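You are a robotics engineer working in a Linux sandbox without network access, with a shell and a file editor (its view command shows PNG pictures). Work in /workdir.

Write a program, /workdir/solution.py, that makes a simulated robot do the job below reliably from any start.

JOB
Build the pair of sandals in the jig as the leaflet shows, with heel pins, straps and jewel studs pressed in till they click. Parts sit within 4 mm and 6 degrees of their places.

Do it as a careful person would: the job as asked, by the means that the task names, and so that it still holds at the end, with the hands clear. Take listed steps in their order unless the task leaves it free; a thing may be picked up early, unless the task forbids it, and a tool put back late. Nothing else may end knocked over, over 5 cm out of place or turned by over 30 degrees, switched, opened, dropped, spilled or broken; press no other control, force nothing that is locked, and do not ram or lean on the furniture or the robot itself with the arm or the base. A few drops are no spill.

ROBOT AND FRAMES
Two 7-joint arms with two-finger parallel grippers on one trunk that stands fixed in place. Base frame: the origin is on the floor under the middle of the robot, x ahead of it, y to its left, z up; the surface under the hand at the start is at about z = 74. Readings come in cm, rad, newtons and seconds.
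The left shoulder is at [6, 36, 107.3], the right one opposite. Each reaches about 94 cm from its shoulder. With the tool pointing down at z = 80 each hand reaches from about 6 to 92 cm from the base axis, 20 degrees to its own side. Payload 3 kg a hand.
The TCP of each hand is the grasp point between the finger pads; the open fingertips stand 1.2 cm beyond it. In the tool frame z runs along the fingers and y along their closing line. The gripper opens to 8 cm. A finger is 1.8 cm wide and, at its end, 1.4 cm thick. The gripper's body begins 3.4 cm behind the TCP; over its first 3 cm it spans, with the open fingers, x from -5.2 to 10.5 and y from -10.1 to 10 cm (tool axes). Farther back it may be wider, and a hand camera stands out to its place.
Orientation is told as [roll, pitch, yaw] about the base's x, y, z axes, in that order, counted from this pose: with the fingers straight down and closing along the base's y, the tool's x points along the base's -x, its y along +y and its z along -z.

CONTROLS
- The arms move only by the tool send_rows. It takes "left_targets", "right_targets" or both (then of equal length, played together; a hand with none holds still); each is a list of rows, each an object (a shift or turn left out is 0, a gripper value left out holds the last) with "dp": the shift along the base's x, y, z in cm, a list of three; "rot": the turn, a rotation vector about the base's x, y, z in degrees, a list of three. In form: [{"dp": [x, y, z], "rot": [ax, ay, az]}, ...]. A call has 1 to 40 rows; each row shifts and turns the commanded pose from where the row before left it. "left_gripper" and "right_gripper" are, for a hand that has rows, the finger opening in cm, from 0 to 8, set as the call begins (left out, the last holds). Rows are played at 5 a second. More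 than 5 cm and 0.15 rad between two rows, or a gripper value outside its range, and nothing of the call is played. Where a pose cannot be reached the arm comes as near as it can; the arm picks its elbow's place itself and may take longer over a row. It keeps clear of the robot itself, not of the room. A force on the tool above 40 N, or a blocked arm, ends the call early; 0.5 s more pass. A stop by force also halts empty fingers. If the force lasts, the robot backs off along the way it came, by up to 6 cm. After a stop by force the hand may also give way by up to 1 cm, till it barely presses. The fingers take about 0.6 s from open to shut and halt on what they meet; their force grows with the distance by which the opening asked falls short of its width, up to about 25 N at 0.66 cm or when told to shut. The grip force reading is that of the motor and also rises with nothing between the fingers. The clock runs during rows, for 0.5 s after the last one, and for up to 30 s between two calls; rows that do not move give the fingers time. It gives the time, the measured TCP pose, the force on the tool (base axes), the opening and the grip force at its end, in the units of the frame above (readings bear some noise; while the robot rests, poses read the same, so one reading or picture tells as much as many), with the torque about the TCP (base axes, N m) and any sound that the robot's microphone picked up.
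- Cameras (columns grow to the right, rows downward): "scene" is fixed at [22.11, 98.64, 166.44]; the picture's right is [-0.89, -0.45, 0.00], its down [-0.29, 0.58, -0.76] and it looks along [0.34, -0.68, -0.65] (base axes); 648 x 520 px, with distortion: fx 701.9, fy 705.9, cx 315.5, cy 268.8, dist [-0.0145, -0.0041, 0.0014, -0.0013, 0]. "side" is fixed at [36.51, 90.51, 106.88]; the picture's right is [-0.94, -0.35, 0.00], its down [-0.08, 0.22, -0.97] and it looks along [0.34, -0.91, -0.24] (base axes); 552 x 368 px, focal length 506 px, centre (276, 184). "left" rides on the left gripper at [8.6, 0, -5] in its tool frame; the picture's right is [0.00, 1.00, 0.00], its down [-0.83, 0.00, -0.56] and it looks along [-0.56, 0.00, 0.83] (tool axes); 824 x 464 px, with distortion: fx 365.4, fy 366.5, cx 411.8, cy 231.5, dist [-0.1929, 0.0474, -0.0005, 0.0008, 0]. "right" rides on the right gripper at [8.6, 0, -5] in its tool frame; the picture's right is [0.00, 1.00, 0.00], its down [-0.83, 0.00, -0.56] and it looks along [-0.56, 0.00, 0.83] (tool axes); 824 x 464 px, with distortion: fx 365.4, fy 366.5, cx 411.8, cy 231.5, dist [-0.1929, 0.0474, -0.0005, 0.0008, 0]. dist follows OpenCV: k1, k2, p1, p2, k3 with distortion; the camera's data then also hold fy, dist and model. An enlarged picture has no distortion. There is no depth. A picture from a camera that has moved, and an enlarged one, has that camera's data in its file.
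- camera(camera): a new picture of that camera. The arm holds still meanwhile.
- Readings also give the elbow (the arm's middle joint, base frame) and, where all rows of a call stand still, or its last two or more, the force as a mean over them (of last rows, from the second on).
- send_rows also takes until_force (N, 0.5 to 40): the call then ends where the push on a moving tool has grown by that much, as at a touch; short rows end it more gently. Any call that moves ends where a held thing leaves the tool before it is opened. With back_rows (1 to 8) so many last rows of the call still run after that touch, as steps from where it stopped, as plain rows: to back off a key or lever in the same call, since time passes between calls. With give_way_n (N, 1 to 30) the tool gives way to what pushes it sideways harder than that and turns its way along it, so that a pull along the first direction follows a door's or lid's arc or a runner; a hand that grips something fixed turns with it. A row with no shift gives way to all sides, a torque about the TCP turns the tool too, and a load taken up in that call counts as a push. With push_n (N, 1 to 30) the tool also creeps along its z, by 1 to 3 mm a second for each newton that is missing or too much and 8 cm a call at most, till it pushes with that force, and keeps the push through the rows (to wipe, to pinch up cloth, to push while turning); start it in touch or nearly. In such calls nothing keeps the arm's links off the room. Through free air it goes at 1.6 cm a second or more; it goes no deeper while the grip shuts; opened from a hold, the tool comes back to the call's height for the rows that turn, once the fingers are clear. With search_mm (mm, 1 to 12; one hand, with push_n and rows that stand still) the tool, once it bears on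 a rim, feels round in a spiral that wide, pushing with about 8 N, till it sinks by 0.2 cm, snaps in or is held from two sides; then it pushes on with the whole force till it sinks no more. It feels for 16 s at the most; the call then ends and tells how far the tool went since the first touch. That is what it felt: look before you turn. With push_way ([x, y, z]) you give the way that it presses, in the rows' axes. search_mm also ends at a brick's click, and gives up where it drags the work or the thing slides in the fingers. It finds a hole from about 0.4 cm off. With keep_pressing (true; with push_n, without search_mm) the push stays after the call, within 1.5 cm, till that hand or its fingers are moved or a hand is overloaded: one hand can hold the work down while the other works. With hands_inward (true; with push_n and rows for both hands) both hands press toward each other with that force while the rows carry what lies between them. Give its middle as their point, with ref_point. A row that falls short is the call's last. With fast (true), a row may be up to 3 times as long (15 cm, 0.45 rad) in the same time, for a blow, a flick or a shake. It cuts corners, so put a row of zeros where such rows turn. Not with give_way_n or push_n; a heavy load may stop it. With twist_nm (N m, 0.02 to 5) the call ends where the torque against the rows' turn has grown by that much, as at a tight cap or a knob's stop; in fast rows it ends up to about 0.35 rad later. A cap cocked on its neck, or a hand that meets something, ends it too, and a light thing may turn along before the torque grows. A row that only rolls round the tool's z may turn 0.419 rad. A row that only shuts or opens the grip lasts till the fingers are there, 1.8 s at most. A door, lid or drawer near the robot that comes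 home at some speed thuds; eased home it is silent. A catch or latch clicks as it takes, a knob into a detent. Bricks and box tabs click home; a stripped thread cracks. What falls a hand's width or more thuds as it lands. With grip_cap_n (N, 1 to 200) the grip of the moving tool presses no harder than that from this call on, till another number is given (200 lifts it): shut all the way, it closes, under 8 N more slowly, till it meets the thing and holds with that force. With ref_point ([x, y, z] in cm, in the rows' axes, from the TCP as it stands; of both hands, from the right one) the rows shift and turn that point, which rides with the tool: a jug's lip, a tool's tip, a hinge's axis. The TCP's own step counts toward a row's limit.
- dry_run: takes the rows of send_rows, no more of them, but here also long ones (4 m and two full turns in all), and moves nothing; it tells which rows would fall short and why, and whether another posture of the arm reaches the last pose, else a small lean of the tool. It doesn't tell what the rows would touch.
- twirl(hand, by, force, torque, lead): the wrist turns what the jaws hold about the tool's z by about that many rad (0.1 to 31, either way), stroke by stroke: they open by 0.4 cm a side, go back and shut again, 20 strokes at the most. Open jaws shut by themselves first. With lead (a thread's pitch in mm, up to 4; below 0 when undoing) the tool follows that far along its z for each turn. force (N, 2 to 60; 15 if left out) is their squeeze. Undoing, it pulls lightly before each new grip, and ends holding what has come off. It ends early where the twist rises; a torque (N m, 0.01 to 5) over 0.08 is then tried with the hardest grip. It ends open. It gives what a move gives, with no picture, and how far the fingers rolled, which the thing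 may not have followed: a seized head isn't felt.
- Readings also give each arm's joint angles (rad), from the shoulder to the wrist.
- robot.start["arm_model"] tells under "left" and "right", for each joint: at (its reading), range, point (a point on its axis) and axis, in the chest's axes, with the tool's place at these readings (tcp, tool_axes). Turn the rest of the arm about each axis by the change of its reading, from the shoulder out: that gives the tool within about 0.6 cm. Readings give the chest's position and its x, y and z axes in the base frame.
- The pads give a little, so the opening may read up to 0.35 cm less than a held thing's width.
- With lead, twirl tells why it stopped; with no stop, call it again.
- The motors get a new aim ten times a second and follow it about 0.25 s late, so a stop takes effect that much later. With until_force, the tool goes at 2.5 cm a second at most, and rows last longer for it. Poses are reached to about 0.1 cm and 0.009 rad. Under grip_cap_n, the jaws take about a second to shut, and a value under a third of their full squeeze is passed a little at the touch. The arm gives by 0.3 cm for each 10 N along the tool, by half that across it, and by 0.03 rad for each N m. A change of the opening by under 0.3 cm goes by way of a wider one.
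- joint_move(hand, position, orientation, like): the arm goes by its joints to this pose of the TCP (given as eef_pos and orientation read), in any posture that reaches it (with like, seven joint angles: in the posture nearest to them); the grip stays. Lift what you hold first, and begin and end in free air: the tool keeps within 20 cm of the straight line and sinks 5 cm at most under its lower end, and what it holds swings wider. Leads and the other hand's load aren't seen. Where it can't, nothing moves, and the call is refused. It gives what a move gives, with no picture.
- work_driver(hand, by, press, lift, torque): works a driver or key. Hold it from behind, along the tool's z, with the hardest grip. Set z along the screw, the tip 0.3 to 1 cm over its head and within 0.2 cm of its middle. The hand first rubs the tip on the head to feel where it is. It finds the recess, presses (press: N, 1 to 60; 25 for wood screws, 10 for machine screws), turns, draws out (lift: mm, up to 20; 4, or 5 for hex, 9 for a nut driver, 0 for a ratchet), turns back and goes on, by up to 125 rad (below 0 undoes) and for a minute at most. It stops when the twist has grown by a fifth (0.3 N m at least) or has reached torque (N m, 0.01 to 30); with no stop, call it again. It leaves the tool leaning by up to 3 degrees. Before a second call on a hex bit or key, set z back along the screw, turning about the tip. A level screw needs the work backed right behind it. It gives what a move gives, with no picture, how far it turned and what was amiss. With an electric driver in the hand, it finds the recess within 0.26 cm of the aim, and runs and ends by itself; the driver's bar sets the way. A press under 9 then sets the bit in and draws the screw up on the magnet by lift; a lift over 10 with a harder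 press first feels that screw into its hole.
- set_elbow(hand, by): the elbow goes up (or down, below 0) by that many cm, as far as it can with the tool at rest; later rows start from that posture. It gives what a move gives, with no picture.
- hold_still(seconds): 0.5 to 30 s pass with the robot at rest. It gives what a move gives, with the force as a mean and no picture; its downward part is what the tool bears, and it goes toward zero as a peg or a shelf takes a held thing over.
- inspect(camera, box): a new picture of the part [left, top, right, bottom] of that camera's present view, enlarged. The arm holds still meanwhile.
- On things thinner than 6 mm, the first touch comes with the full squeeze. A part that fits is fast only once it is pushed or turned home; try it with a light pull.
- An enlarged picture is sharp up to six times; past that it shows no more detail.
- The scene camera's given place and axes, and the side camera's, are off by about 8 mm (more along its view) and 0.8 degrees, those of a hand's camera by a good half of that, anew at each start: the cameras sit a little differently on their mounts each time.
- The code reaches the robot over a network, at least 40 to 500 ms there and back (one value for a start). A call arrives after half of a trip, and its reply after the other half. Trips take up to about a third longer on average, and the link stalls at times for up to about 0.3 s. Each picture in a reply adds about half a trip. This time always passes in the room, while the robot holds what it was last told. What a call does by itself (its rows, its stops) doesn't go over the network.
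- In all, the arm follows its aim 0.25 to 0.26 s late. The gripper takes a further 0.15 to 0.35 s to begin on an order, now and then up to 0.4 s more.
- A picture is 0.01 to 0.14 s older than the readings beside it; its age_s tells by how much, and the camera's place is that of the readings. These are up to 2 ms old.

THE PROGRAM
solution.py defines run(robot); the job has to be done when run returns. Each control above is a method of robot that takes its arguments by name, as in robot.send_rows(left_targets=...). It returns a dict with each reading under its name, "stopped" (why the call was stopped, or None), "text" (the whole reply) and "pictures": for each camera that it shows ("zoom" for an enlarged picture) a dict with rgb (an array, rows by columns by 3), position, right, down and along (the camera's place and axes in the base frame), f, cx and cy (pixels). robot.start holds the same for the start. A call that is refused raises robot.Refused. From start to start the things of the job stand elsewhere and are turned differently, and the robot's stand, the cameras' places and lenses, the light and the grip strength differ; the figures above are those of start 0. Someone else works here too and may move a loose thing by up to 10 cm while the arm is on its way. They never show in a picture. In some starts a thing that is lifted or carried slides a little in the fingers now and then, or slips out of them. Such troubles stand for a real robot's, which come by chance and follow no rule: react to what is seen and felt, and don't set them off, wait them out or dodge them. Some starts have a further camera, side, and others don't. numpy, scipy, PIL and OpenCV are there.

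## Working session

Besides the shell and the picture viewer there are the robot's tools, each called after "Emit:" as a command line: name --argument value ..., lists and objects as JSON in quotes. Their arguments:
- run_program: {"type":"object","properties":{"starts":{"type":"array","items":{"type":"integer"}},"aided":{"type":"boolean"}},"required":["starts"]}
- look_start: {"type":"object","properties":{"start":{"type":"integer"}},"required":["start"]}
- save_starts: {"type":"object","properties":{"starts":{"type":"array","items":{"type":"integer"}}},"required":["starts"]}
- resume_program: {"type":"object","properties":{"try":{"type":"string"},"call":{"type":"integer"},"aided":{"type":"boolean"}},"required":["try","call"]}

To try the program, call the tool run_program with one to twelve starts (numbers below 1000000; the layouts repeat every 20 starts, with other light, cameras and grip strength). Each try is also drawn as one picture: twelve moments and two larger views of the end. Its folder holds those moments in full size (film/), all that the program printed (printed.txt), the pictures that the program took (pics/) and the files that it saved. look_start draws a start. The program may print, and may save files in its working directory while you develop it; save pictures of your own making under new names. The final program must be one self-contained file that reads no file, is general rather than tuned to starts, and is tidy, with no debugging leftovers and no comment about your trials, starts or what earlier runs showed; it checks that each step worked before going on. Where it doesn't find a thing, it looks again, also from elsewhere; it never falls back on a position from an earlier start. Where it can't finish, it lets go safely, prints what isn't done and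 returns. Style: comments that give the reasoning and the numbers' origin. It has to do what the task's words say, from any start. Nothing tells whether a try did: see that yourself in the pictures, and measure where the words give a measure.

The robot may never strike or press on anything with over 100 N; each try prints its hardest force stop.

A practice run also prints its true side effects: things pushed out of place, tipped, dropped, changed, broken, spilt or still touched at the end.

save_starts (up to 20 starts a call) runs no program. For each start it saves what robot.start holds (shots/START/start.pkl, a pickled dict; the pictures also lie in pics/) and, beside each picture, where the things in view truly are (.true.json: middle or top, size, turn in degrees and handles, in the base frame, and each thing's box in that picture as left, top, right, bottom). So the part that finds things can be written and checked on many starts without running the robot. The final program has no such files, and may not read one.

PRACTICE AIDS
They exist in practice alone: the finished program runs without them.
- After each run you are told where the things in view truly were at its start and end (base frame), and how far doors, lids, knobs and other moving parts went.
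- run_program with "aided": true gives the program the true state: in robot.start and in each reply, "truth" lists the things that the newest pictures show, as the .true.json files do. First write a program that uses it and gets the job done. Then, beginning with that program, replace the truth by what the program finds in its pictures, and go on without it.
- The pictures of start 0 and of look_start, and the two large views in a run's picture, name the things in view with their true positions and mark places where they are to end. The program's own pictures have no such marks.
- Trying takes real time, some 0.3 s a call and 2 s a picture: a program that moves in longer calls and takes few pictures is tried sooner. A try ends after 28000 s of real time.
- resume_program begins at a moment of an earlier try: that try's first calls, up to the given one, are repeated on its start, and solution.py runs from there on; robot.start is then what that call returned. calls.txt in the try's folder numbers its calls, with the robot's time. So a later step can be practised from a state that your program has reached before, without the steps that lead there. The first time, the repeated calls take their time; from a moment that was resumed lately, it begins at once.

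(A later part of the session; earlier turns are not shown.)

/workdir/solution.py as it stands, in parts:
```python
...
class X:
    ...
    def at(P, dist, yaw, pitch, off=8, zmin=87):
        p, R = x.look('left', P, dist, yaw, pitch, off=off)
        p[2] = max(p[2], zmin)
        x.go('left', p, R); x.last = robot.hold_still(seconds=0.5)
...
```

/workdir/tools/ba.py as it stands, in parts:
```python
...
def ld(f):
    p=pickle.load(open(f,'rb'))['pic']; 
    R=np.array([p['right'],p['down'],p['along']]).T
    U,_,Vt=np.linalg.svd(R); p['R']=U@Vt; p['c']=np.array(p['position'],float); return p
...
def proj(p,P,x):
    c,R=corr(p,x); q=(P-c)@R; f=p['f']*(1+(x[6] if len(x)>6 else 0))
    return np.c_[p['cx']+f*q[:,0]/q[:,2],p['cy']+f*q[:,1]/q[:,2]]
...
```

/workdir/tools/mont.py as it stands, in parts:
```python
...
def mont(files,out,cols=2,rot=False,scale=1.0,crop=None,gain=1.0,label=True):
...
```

View /workdir/view/a.png

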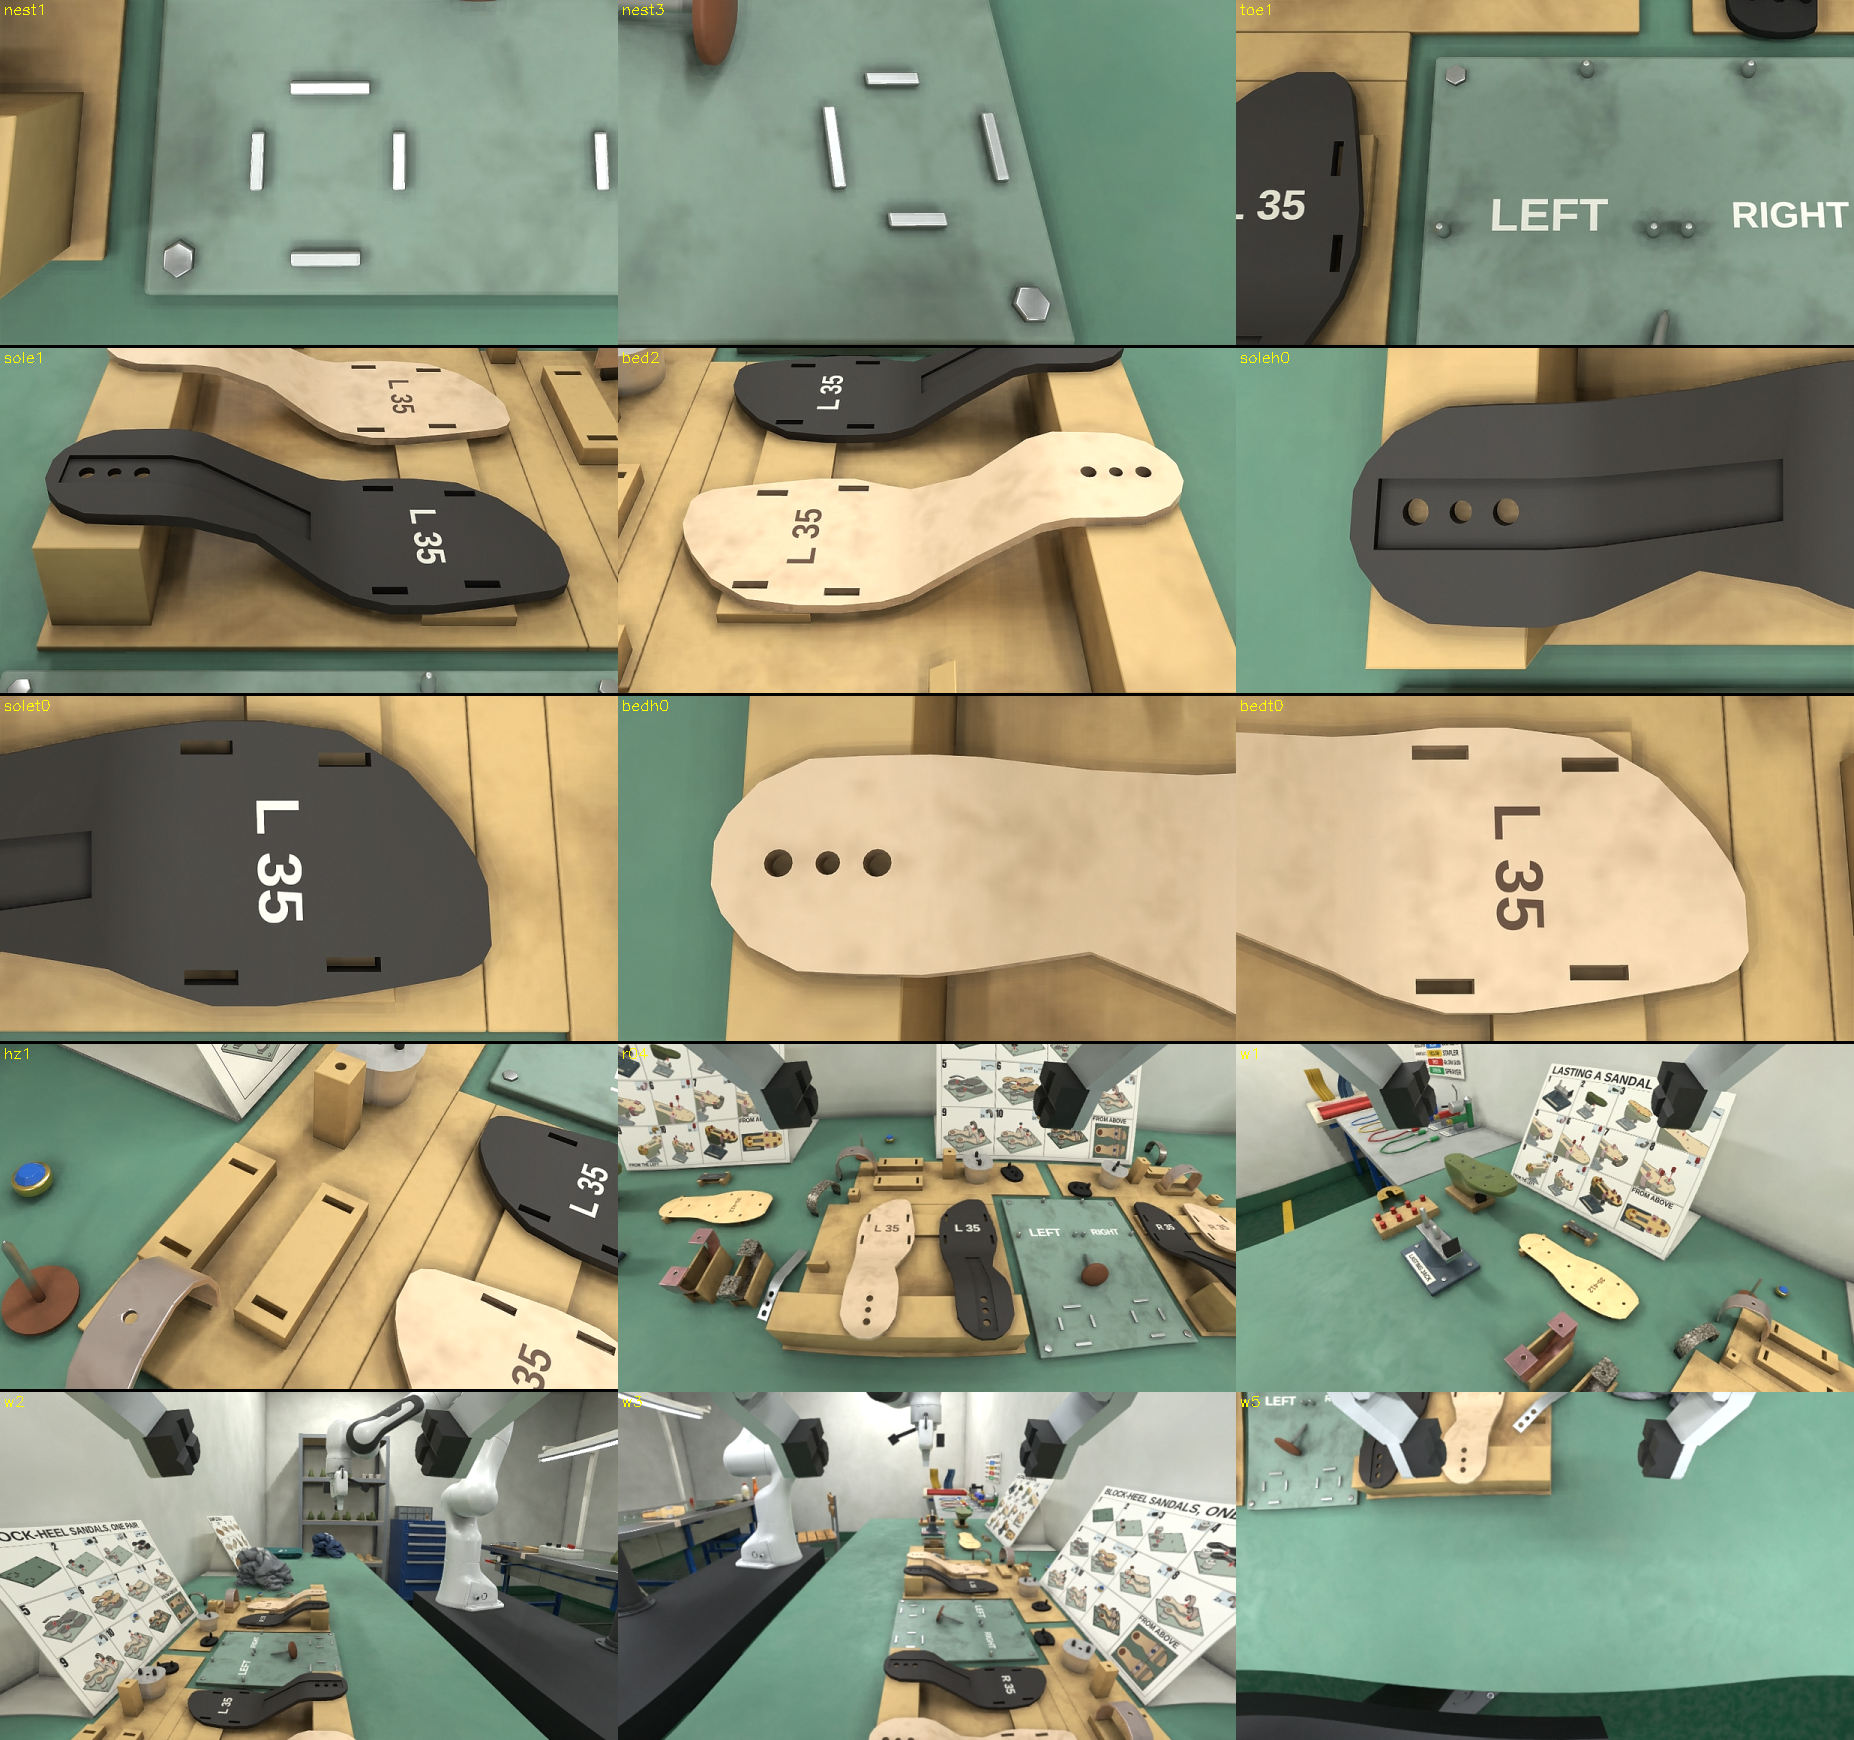

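```bash
cd /workdir
cat > tools/grid.py <<'E'
import sys; sys.path.insert(0,'/workdir/tools')
from ba import *
from PIL import Image
X5=np.array([0.01734,0.48566,0.03298,-0.00221,0.0035,-0.00495]); X9=np.array([-0.04554, 0.09474, 0.46558, 0.00143, 0.00156, 0.00229])
def und(p):
    if 'dist' not in p: return p
    K=np.array([[p['f'],0,p['cx']],[0,p['fy'],p['cy']],[0,0,1]]); K2=np.array([[p['f'],0,560],[0,p['f'],300],[0,0,1]])
    m=cv2.initUndistortRectifyMap(K,np.array(p['dist']),None,K2,(1120,600),cv2.CV_32FC1)
    q=dict(p); q['rgb']=cv2.remap(p['rgb'],m[0],m[1],cv2.INTER_CUBIC); q['cx'],q['cy']=560,300; del q['dist']; return q
def plane(files,x,O,U,V,ur,vr,res,step=1.0,gain=1.3,median=False):
    """picture of plane O+u*U+v*V; u to the right, v upward"""
    u=np.arange(ur[0],ur[1],res); v=np.arange(vr[1],vr[0],-res); UU,VV=np.meshgrid(u,v)
    P=np.array(O)+UU.reshape(-1,1)*np.array(U)+VV.reshape(-1,1)*np.array(V); ims=[]
    for f in files:
        p=und(ld(f)); uv=proj(p,P,x).astype(np.float32)
        ims.append(cv2.remap(p['rgb'],uv[:,0].reshape(UU.shape),uv[:,1].reshape(UU.shape),cv2.INTER_CUBIC).astype(np.float32))
    A=np.array(ims); w=(A.sum(-1,keepdims=True)>0)
    a=np.clip((A*w).sum(0)/np.maximum(w.sum(0),1)*gain,0,255).astype(np.uint8); g=a.copy()
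    for t in np.arange(np.ceil(ur[0]/step)*step,ur[1],step):
        c=int(round((t-ur[0])/res)); cv2.line(g,(c,0),(c,len(v)),(255,0,255),1); cv2.putText(a,'%g'%round(t,2),(c+2,12),0,0.4,(255,255,0),1)
    for t in np.arange(np.ceil(vr[0]/step)*step,vr[1],step):
        c=int(round((vr[1]-t)/res)); cv2.line(g,(0,c),(len(u),c),(255,0,255),1); cv2.putText(a,'%g'%round(t,2),(2,c-2),0,0.4,(255,255,0),1)
    return cv2.addWeighted(a,0.75,g,0.25,0)
E
python3 - <<'E'
import sys; sys.path.insert(0,'tools')
from grid import *; from mont import mont
d='runs/009_start10/'
a=plane([d+'r00.pkl'],X9,[61,-3,74.4],[1,0,0],[0,1,0],(-16,26),(-2,42),0.05,2)
b=plane([d+'h00.pkl'],X9,[61,-3,74.4],[1,0,0],[0,1,0],(-2,40),(-2,42),0.05,2)
c=plane([d+'r03.pkl'],X9,[61,-3,74.4],[1,0,0],[0,1,0],(-16,26),(-2,42),0.05,2)
e=plane([d+'c01.pkl'],X9,[61,-3,74.8],[1,0,0],[0,1,0],(-14,14),(-14,14),0.035,1)
mont([a,b,c,e],'view/a.png',2)
E
```

```text
(no output)
```

View /workdir/view/a.png

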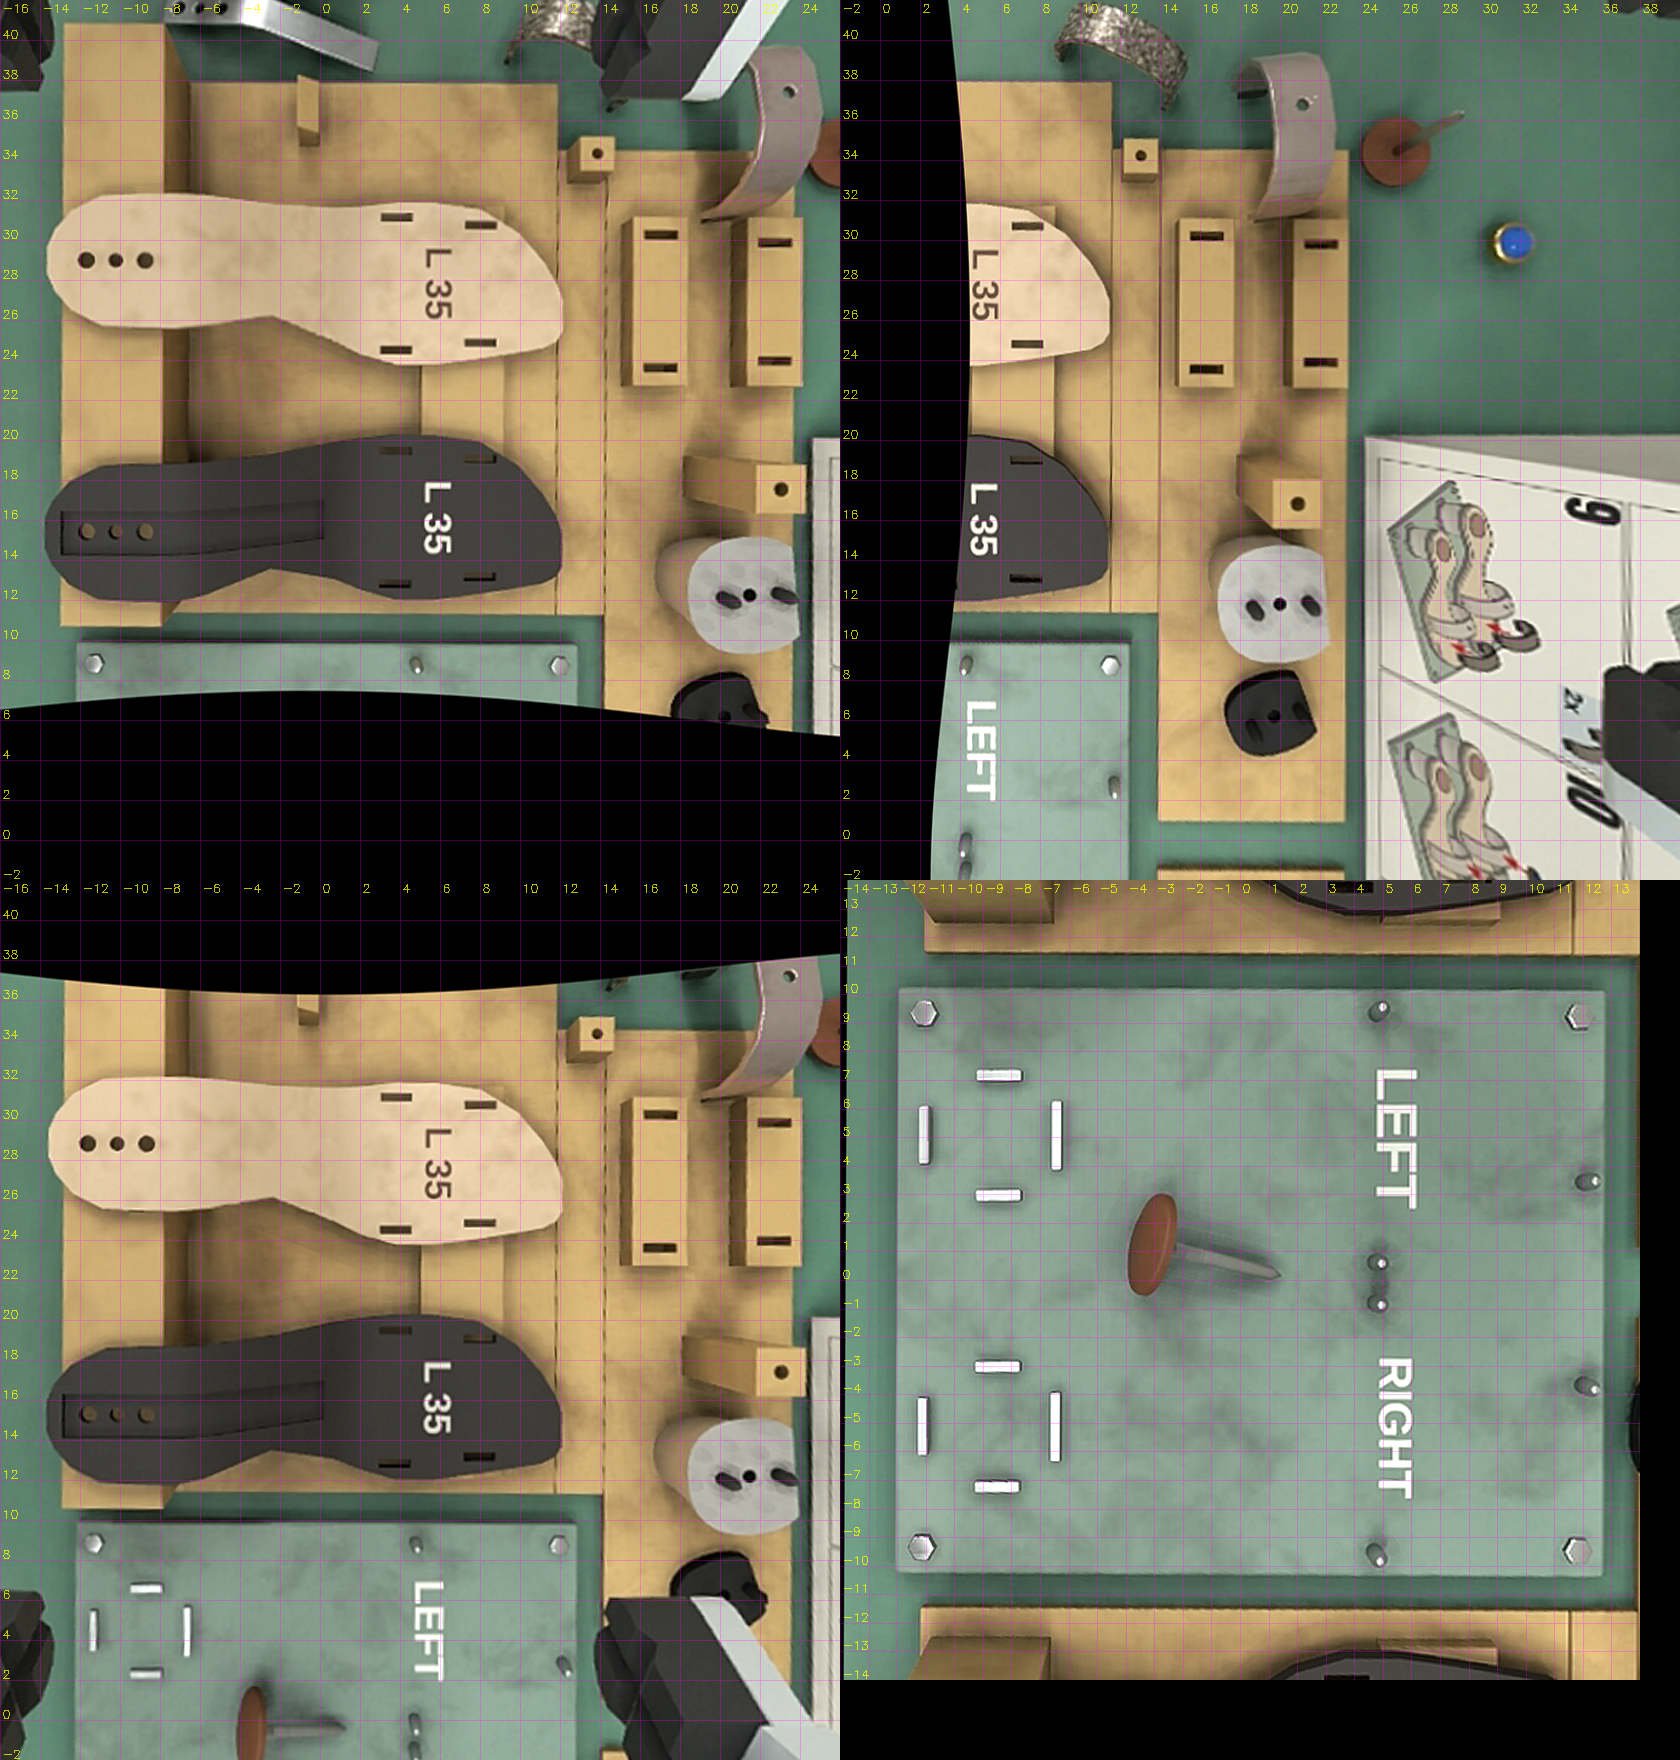

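```bash
cd /workdir; mkdir -p src; cat > src/a_base.py <<'E'
import copy
import itertools

import cv2
import numpy as np
from scipy.spatial import ConvexHull, cKDTree
from scipy.spatial.transform import Rotation

X, Y, Z = np.eye(3)
HANDS = ("left", "right")
SIDE = {"left": 1, "right": -1}
OTHER = {"left": "right", "right": "left"}


# ---------------------------------------------------------------- poses (4 x 4, cm)

def turn(axis, degrees):
    """Rotation matrix about an axis."""
    return Rotation.from_rotvec(unit(axis) * np.radians(degrees)).as_matrix()


def pose(position=(0, 0, 0), rotation=np.eye(3)):
    result = np.eye(4)
    result[:3, :3], result[:3, 3] = rotation, position
    return result


def inverse(a):
    return pose(-a[:3, :3].T @ a[:3, 3], a[:3, :3].T)


def apply(a, points):
    return np.asarray(points) @ a[:3, :3].T + a[:3, 3]


def shifted(a, by):
    return pose(a[:3, 3] + by, a[:3, :3])


def twisted(a, twist, about):
    """The pose shifted by twist[:3] and turned by the rotation vector twist[3:] about a point."""
    rotation = Rotation.from_rotvec(twist[3:]).as_matrix()
    return pose(about + twist[:3] - rotation @ about, rotation) @ a


def unit(v):
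    v = np.asarray(v, float)
    return v / np.maximum(np.linalg.norm(v, axis=-1, keepdims=True), 1e-12)


def dots(a, b):
    return np.einsum("...i,...i", a, b)


def turn_between(a, b):
    """Rotation vector (rad, outer axes) that takes pose a's axes to pose b's."""
    return Rotation.from_matrix(b[:3, :3] @ a[:3, :3].T).as_rotvec()


def angle(a, b):
    """Degrees between two directions."""
    return np.degrees(np.arccos(np.clip(dots(unit(a), unit(b)), -1, 1)))


def align(a, b):
    """The smallest rotation that takes direction a to direction b."""
    axis = np.cross(a, b)
    if np.linalg.norm(axis) < 1e-9:
        axis = np.cross(a, X if abs(unit(a)[0]) < 0.9 else Y)
    return turn(axis, angle(a, b))


def blend(a, b, share):
    """The pose that lies this share of the straight way from a to b."""
    rotation = Rotation.from_rotvec(turn_between(a, b) * share).as_matrix()
    return pose(a[:3, 3] + (b[:3, 3] - a[:3, 3]) * share, rotation @ a[:3, :3])


# ---------------------------------------------------------------- shapes
# A solid is a stack of rings, an array (rings, corners, 3), closed at both ends.

def ring(outline, z):
    return np.c_[outline, np.full(len(outline), z)]


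def circle(x, y, radius, corners=14):
    a = np.arange(corners) * 2 * np.pi / corners
    return np.c_[x + radius * np.cos(a), y + radius * np.sin(a)]


def rectangle(x0, x1, y0, y1):
    return np.array([[x0, y0], [x1, y0], [x1, y1], [x0, y1]], float)


def box(x0, x1, y0, y1, z0, z1):
    return np.array([ring(rectangle(x0, x1, y0, y1), z) for z in (z0, z1)])


def lathe(x, y, profile, corners=14):
    """A round solid from (radius, z) pairs."""
    return np.array([ring(circle(x, y, r, corners), z) for r, z in profile])


def slab(stations, thickness):
    """A bent plate from rows of x, right edge's y, left edge's y and the underside's z."""
    return np.array([[[x, y0, z], [x, y1, z], [x, y1, z + thickness], [x, y0, z + thickness]]
                     for x, y0, y1, z in stations])


def mirrored(solids):
    return [s * [1, -1, 1] for s in solids]


def triangles_of(solid):
    """Corner numbers of a solid's triangles, wound so that their normals point outward."""
    count, k = solid.shape[:2]
    faces = [(0, j + 1, j) for j in range(1, k - 1)]
    faces += [tuple((count - 1) * k + np.array([0, j, j + 1])) for j in range(1, k - 1)]
    for i, j in itertools.product(range(count - 1), range(k)):
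        a, b = i * k + j, i * k + (j + 1) % k
        faces += [(a, b, b + k), (a, b + k, a + k)]
    faces = np.array(faces)
    volume = np.linalg.det(solid.reshape(-1, 3)[faces]).sum()
    return faces if volume > 0 else faces[:, ::-1]


class Shape:
    """A rigid thing: triangles, sample points along its edges, and sample points on its skin.

    marks are closed lines drawn on a face (rims of holes and slots), each with that face's normal.
    """

    def __init__(self, solids, marks=(), step=0.2):
        corners, faces, owner = [], [], []
        for number, solid in enumerate(solids):
            own = triangles_of(solid)
            faces += list(own + len(corners))
            owner += [number] * len(own)
            corners += list(solid.reshape(-1, 3))
        self.triangles = np.array(corners)[np.array(faces)]
        a, b, c = self.triangles.transpose(1, 0, 2)
        cross = np.cross(b - a, c - a)
        normals = unit(cross)
        self.centre = (np.min(corners, axis=0) + np.max(corners, axis=0)) / 2
        self.radius = np.linalg.norm(corners - self.centre, axis=1).max()
        self.hull = np.array(corners)[ConvexHull(corners).vertices]

        sides = {}
        for face, normal in zip(faces, normals):
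            for i in range(3):
                sides.setdefault(tuple(sorted((face[i], face[i - 1]))), []).append(normal)
        edges = [(*ends, *n) for ends, n in sides.items() if n[0] @ n[1] < 0.9995]
        for line, normal in marks:
            first, k = len(corners), len(line)
            edges += [(first + i, first + (i + 1) % k, normal, normal) for i in range(k)]
            corners += list(line)
        self.corners = np.array(corners)
        ends = np.array([e[:2] for e in edges])
        lengths = np.linalg.norm(np.diff(self.corners[ends], axis=1)[:, 0], axis=1)
        counts = np.maximum(1, np.round(lengths / step)).astype(int)
        which = np.repeat(np.arange(len(edges)), counts)
        self.ends, self.share = ends[which], np.concatenate([(np.arange(n) + 0.5) / n for n in counts])
        start, run = self.corners[self.ends[:, 0]], np.diff(self.corners[self.ends], axis=1)[:, 0]
        self.edge = start + run * self.share[:, None]
        self.tangent = unit(run)
        self.length = (lengths / counts)[which]
        self.normal1, self.normal2 = (np.array([e[i] for e in edges], float)[which] for i in (2, 3))
        agree = dots(self.normal1, self.normal2)
        self.sharp = (agree < 0.55) | (agree > 0.9999)      # a crease of over 57 degrees, or a mark

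        # Skin: each triangle gets points by its area, spread by a low-discrepancy sequence.
        areas = np.linalg.norm(cross, axis=1) / 2
        self.patch = (1.5 * step) ** 2
        which = np.searchsorted(np.cumsum(areas), np.arange(self.patch / 2, areas.sum(), self.patch))
        uv = np.outer(np.arange(len(which)), [0.754878, 0.569840]) % 1
        uv = np.where(uv.sum(axis=1, keepdims=True) > 1, 1 - uv, uv)
        self.skin = a[which] + (b - a)[which] * uv[:, :1] + (c - a)[which] * uv[:, 1:]
        self.skin_normal, self.skin_solid = normals[which], np.array(owner)[which]
        self.points = np.vstack([self.skin, self.edge[self.sharp][::2], self.hull])
E
cat > src/c_vision.py <<'E'


# ---------------------------------------------------------------- pictures

class View:
    """A pinhole picture and where it was taken from."""

    def __init__(self, picture, hand=None, mount=np.eye(4)):
        self.hand = hand
        self.f, self.cx, self.cy = picture["f"], picture["cx"], picture["cy"]
        self.rgb = picture["rgb"]
        self.valid = np.ones(self.rgb.shape[:2], np.uint8)
        if "dist" in picture:
            self.straighten(picture)
        u, _, vt = np.linalg.svd(np.array([picture["right"], picture["down"], picture["along"]]).T)
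        self.told = pose(picture["position"], u @ vt)
        self.pose = self.told @ mount
        self.screens = np.zeros((0, 3, 3))      # triangles, in the camera's frame, that block its sight
        self.levels = {}

    def straighten(self, picture):
        """Takes the lens's distortion out; the picture grows so as to keep its corners."""
        height, width = self.rgb.shape[:2]
        size = (int(width * 1.25), int(height * 1.2))
        old = np.array([[self.f, 0, self.cx], [0, picture["fy"], self.cy], [0, 0, 1]])
        self.cx, self.cy = size[0] / 2, size[1] / 2
        new = np.array([[self.f, 0, self.cx], [0, self.f, self.cy], [0, 0, 1]])
        maps = cv2.initUndistortRectifyMap(old, np.array(picture["dist"]), None, new, size, cv2.CV_32FC1)
        self.rgb = cv2.remap(self.rgb, *maps, cv2.INTER_CUBIC, borderMode=cv2.BORDER_REPLICATE)
        self.valid = cv2.erode(cv2.remap(self.valid, *maps, cv2.INTER_NEAREST), np.ones((5, 5)))

    def seen_from(self, frame):
        """The same picture with its pose told in another frame, such as a hand's."""
        other = copy.copy(self)
        other.pose = inverse(frame) @ self.pose
        return other

    def local(self, points):
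        return (points - self.pose[:3, 3]) @ self.pose[:3, :3]

    def pixels(self, local):
        return local[..., :2] / np.maximum(local[..., 2:], 0.5) * self.f + [self.cx, self.cy]

    def project(self, points):
        return self.pixels(self.local(points))

    def rays(self, pixels):
        pixels = np.asarray(pixels, float)
        flat = (pixels - [self.cx, self.cy]) / self.f
        return unit(np.concatenate([flat, np.ones_like(flat[..., :1])], axis=-1) @ self.pose[:3, :3].T)

    def look_up(self, image, pixels, outside=0):
        """Values of a one-channel image of this picture's size at these pixels."""
        column, row = np.rint(pixels[..., 0]).astype(int), np.rint(pixels[..., 1]).astype(int)
        inside = (column >= 0) & (column < image.shape[1]) & (row >= 0) & (row < image.shape[0])
        return np.where(inside, image[row * inside, column * inside], outside)

    def shows(self, points):
        local = self.local(np.asarray(points))
        return (local[..., 2] > 2) & (self.look_up(self.valid, self.pixels(local)) > 0)

    def profiles(self, pixels, step):
        """Log colour at these pixels, smoothed to suit samples that lie step pixels apart.

        The logarithm gives an edge on a black part about the weight of one on a white part.
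        """
        level = int(np.clip(np.floor(np.log2(max(step, 1)) + 0.3), 0, 4))
        if level not in self.levels:
            image = self.rgb
            for _ in range(level):
                image = cv2.pyrDown(image)
            self.levels[level] = image if level else cv2.GaussianBlur(image, (0, 0), 0.6)
        maps = (pixels.reshape(len(pixels), -1, 2) / 2 ** level).astype(np.float32)
        colours = cv2.remap(self.levels[level], maps, None, cv2.INTER_LINEAR, borderMode=cv2.BORDER_REPLICATE)
        return np.log(colours.reshape(pixels.shape[:-1] + (3,)) + np.float32(20))

    def hides(self, points, triangles):
        """Which of the points lie behind one of the triangles or of this view's screens."""
        local = self.local(points)
        corners = np.concatenate([self.local(triangles), self.screens])
        corners = corners[(corners[..., 2].min(axis=1) > 0.5) & (np.linalg.det(corners) < 0)]
        flat, spots = corners[..., :2] / corners[..., 2:], local[:, :2] / local[:, 2:]
        low, high = flat.min(axis=1), flat.max(axis=1)
        near = (high > spots.min(axis=0)).all(axis=1) & (low < spots.max(axis=0)).all(axis=1)
        corners, low, high = corners[near], low[near], high[near]
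        i, j = np.nonzero((spots[:, :1] > low[:, 0]) & (spots[:, :1] < high[:, 0])
                          & (spots[:, 1:] > low[:, 1]) & (spots[:, 1:] < high[:, 1]))
        # The point as a mix of the three corners: all shares positive and over 1 in sum is behind.
        shares = np.einsum("nk,nkc->nc", local[i], np.linalg.inv(corners)[j])
        behind = (shares.min(axis=1) > 0) & (shares.sum(axis=1) > 1 + 0.05 / local[i, 2])
        return np.bincount(i[behind], minlength=len(points)) > 0


class Edges:
    """The edge samples of a shape that one view should show, and where it does show them."""

    def __init__(self, view, shape, at, blockers=(), most=320):
        self.view, self.shape = view, shape
        sight = apply(inverse(at), view.pose[:3, 3]) - shape.edge
        front1, front2 = dots(sight, shape.normal1) > 0, dots(sight, shape.normal2) > 0
        wanted = (front1 != front2) | (front1 & shape.sharp)
        wanted &= np.abs(dots(unit(sight), shape.tangent)) < 0.93
        index = np.nonzero(wanted & view.shows(apply(at, shape.edge)))[0]
        self.wanted = shape.length[wanted].sum()
        if len(index):
            proud = shape.edge[index] + 0.03 * unit(shape.normal1[index] + shape.normal2[index])
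            index = index[~view.hides(apply(at, proud), np.concatenate([apply(at, shape.triangles), *blockers]))]
        self.seen = shape.length[index].sum()
        self.index = index[::max(1, int(np.ceil(len(index) / most)))]
        self.outline = (front1 != front2)[self.index]

    def search(self, at, reach):
        """Looks up to reach cm to both sides of each sample for the step in colour that is its edge."""
        view, steps = self.view, 8
        local = view.local(apply(at, self.shape.edge[self.index]))
        tangent = self.shape.tangent[self.index] @ at[:3, :3].T @ view.pose[:3, :3]
        pixels = view.pixels(local)
        along = unit(view.pixels(local + 0.01 * tangent) - pixels)
        across = along[:, ::-1] * [1, -1]
        self.scale = view.f / np.median(local[:, 2])            # pixels to a cm
        step = max(0.8, reach * self.scale / steps)
        offsets = np.arange(-steps - 2, steps + 3) * step
        beside = np.array([-1, 0, 1]) * min(1.5 * step + 1, 0.12 * self.scale)
        colours = view.profiles(pixels[:, None, None] + offsets[:, None, None] * across[:, None, None]
                                + beside[:, None] * along[:, None, None], step).mean(axis=2)
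        slope = np.linalg.norm(colours[:, 2:] - colours[:, :-2], axis=2)
        before, middle, after = slope[:, :-2], slope[:, 1:-1], slope[:, 2:]
        peak = (middle >= before) & (middle > after) & (middle > 0.035)
        nearness = np.exp(-0.5 * (np.arange(-steps, steps + 1) / (0.5 * steps)) ** 2)
        best = np.argmax(peak * np.minimum(middle, 0.6) ** 0.7 * nearness, axis=1)
        rows = np.arange(len(best))
        b, m, a = before[rows, best], middle[rows, best], after[rows, best]
        offset = (best - steps + 0.5 * (b - a) / np.minimum(b - 2 * m + a, -1e-6) * peak[rows, best]) * step
        self.strength = m * peak[rows, best]
        # Each find is kept as the plane through the camera and the edge, in the camera's frame.
        found = (pixels + offset[:, None] * across - [view.cx, view.cy]) / view.f
        self.planes = unit(np.cross(np.c_[found, np.ones(len(found))], np.c_[along, np.zeros(len(found))]))

    def errors(self, at):
        """Sample points, the normals of their planes, and their distances from these planes."""
        points = apply(at, self.shape.edge[self.index])
        normals = self.planes @ self.view.pose[:3, :3].T
        return points, normals, dots(points - self.view.pose[:3, 3], normals)

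    def weights(self, errors, reach):
        """Weak steps count less, and so do finds that disagree with the rest (Cauchy weights)."""
        spread = max(0.22 * reach, 0.6 / self.scale)
        return np.minimum(self.strength / 0.15, 1) / (1 + (errors / spread) ** 2) ** 2
E
python3 - <<'E'
import sys; sys.path.insert(0,'tools')
from grid import *; from mont import mont
d='runs/009_start10/'; d5='runs/005_start0/'
def ax(y): c,s=np.cos(np.radians(y)),np.sin(np.radians(y)); return np.array([c,s,0]),np.array([-s,c,0])
Z=[0,0,1]
a=plane([d+'bed2.pkl'],X9,[52.5,27.3,79],[1,0,0],Z,(-4,21),(-6,2),0.022,1)
u,v=ax(-14); t=plane([d5+'tip0.pkl'],X5,[78.9,6.4,75.0],u,v,(-2.5,2.5),(-2.5,2.5),0.0125,.5,2)
u,v=ax(22); h=plane([d5+'heel0.pkl'],X5,[73.5,19.8,77.8],u,v,(-3,3),(-3,3),0.015,.5,1)
u,v=ax(-75); s=plane([d5+'tall2.pkl'],X5,np.array([82.5,32.2,77.0])-u*1.2,v,Z,(-4,4),(-3.5,3.5),0.02,.5)
u,v=ax(28); l=plane([d5+'low4.pkl'],X5,np.array([90.1,30.7,75.9])-u*.9,v,Z,(-4,4),(-3.5,3.5),0.02,.5)
st=plane([d5+'stud4.pkl'],X5,[77.6,42.4,74],[0,1,0],Z,(-2,2),(-1,3),0.01,.5)
pi=plane([d5+'pin4.pkl'],X5,[72.9,3.8,75.7],[0,1,0],Z,(-4,4),(-3,4),0.02,.5)
mont([t,h,s,l,st,pi],'view/a.png',3); 
b=np.array(Image.open('view/a.png')); M=np.zeros((b.shape[0]+a.shape[0],1200,3),np.uint8); M[:b.shape[0],:b.shape[1]]=b[:,:1200]; M[b.shape[0]:,:a.shape[1]]=a; Image.fromarray(M).save('view/a.png')
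E
```

```text
(no output)
```

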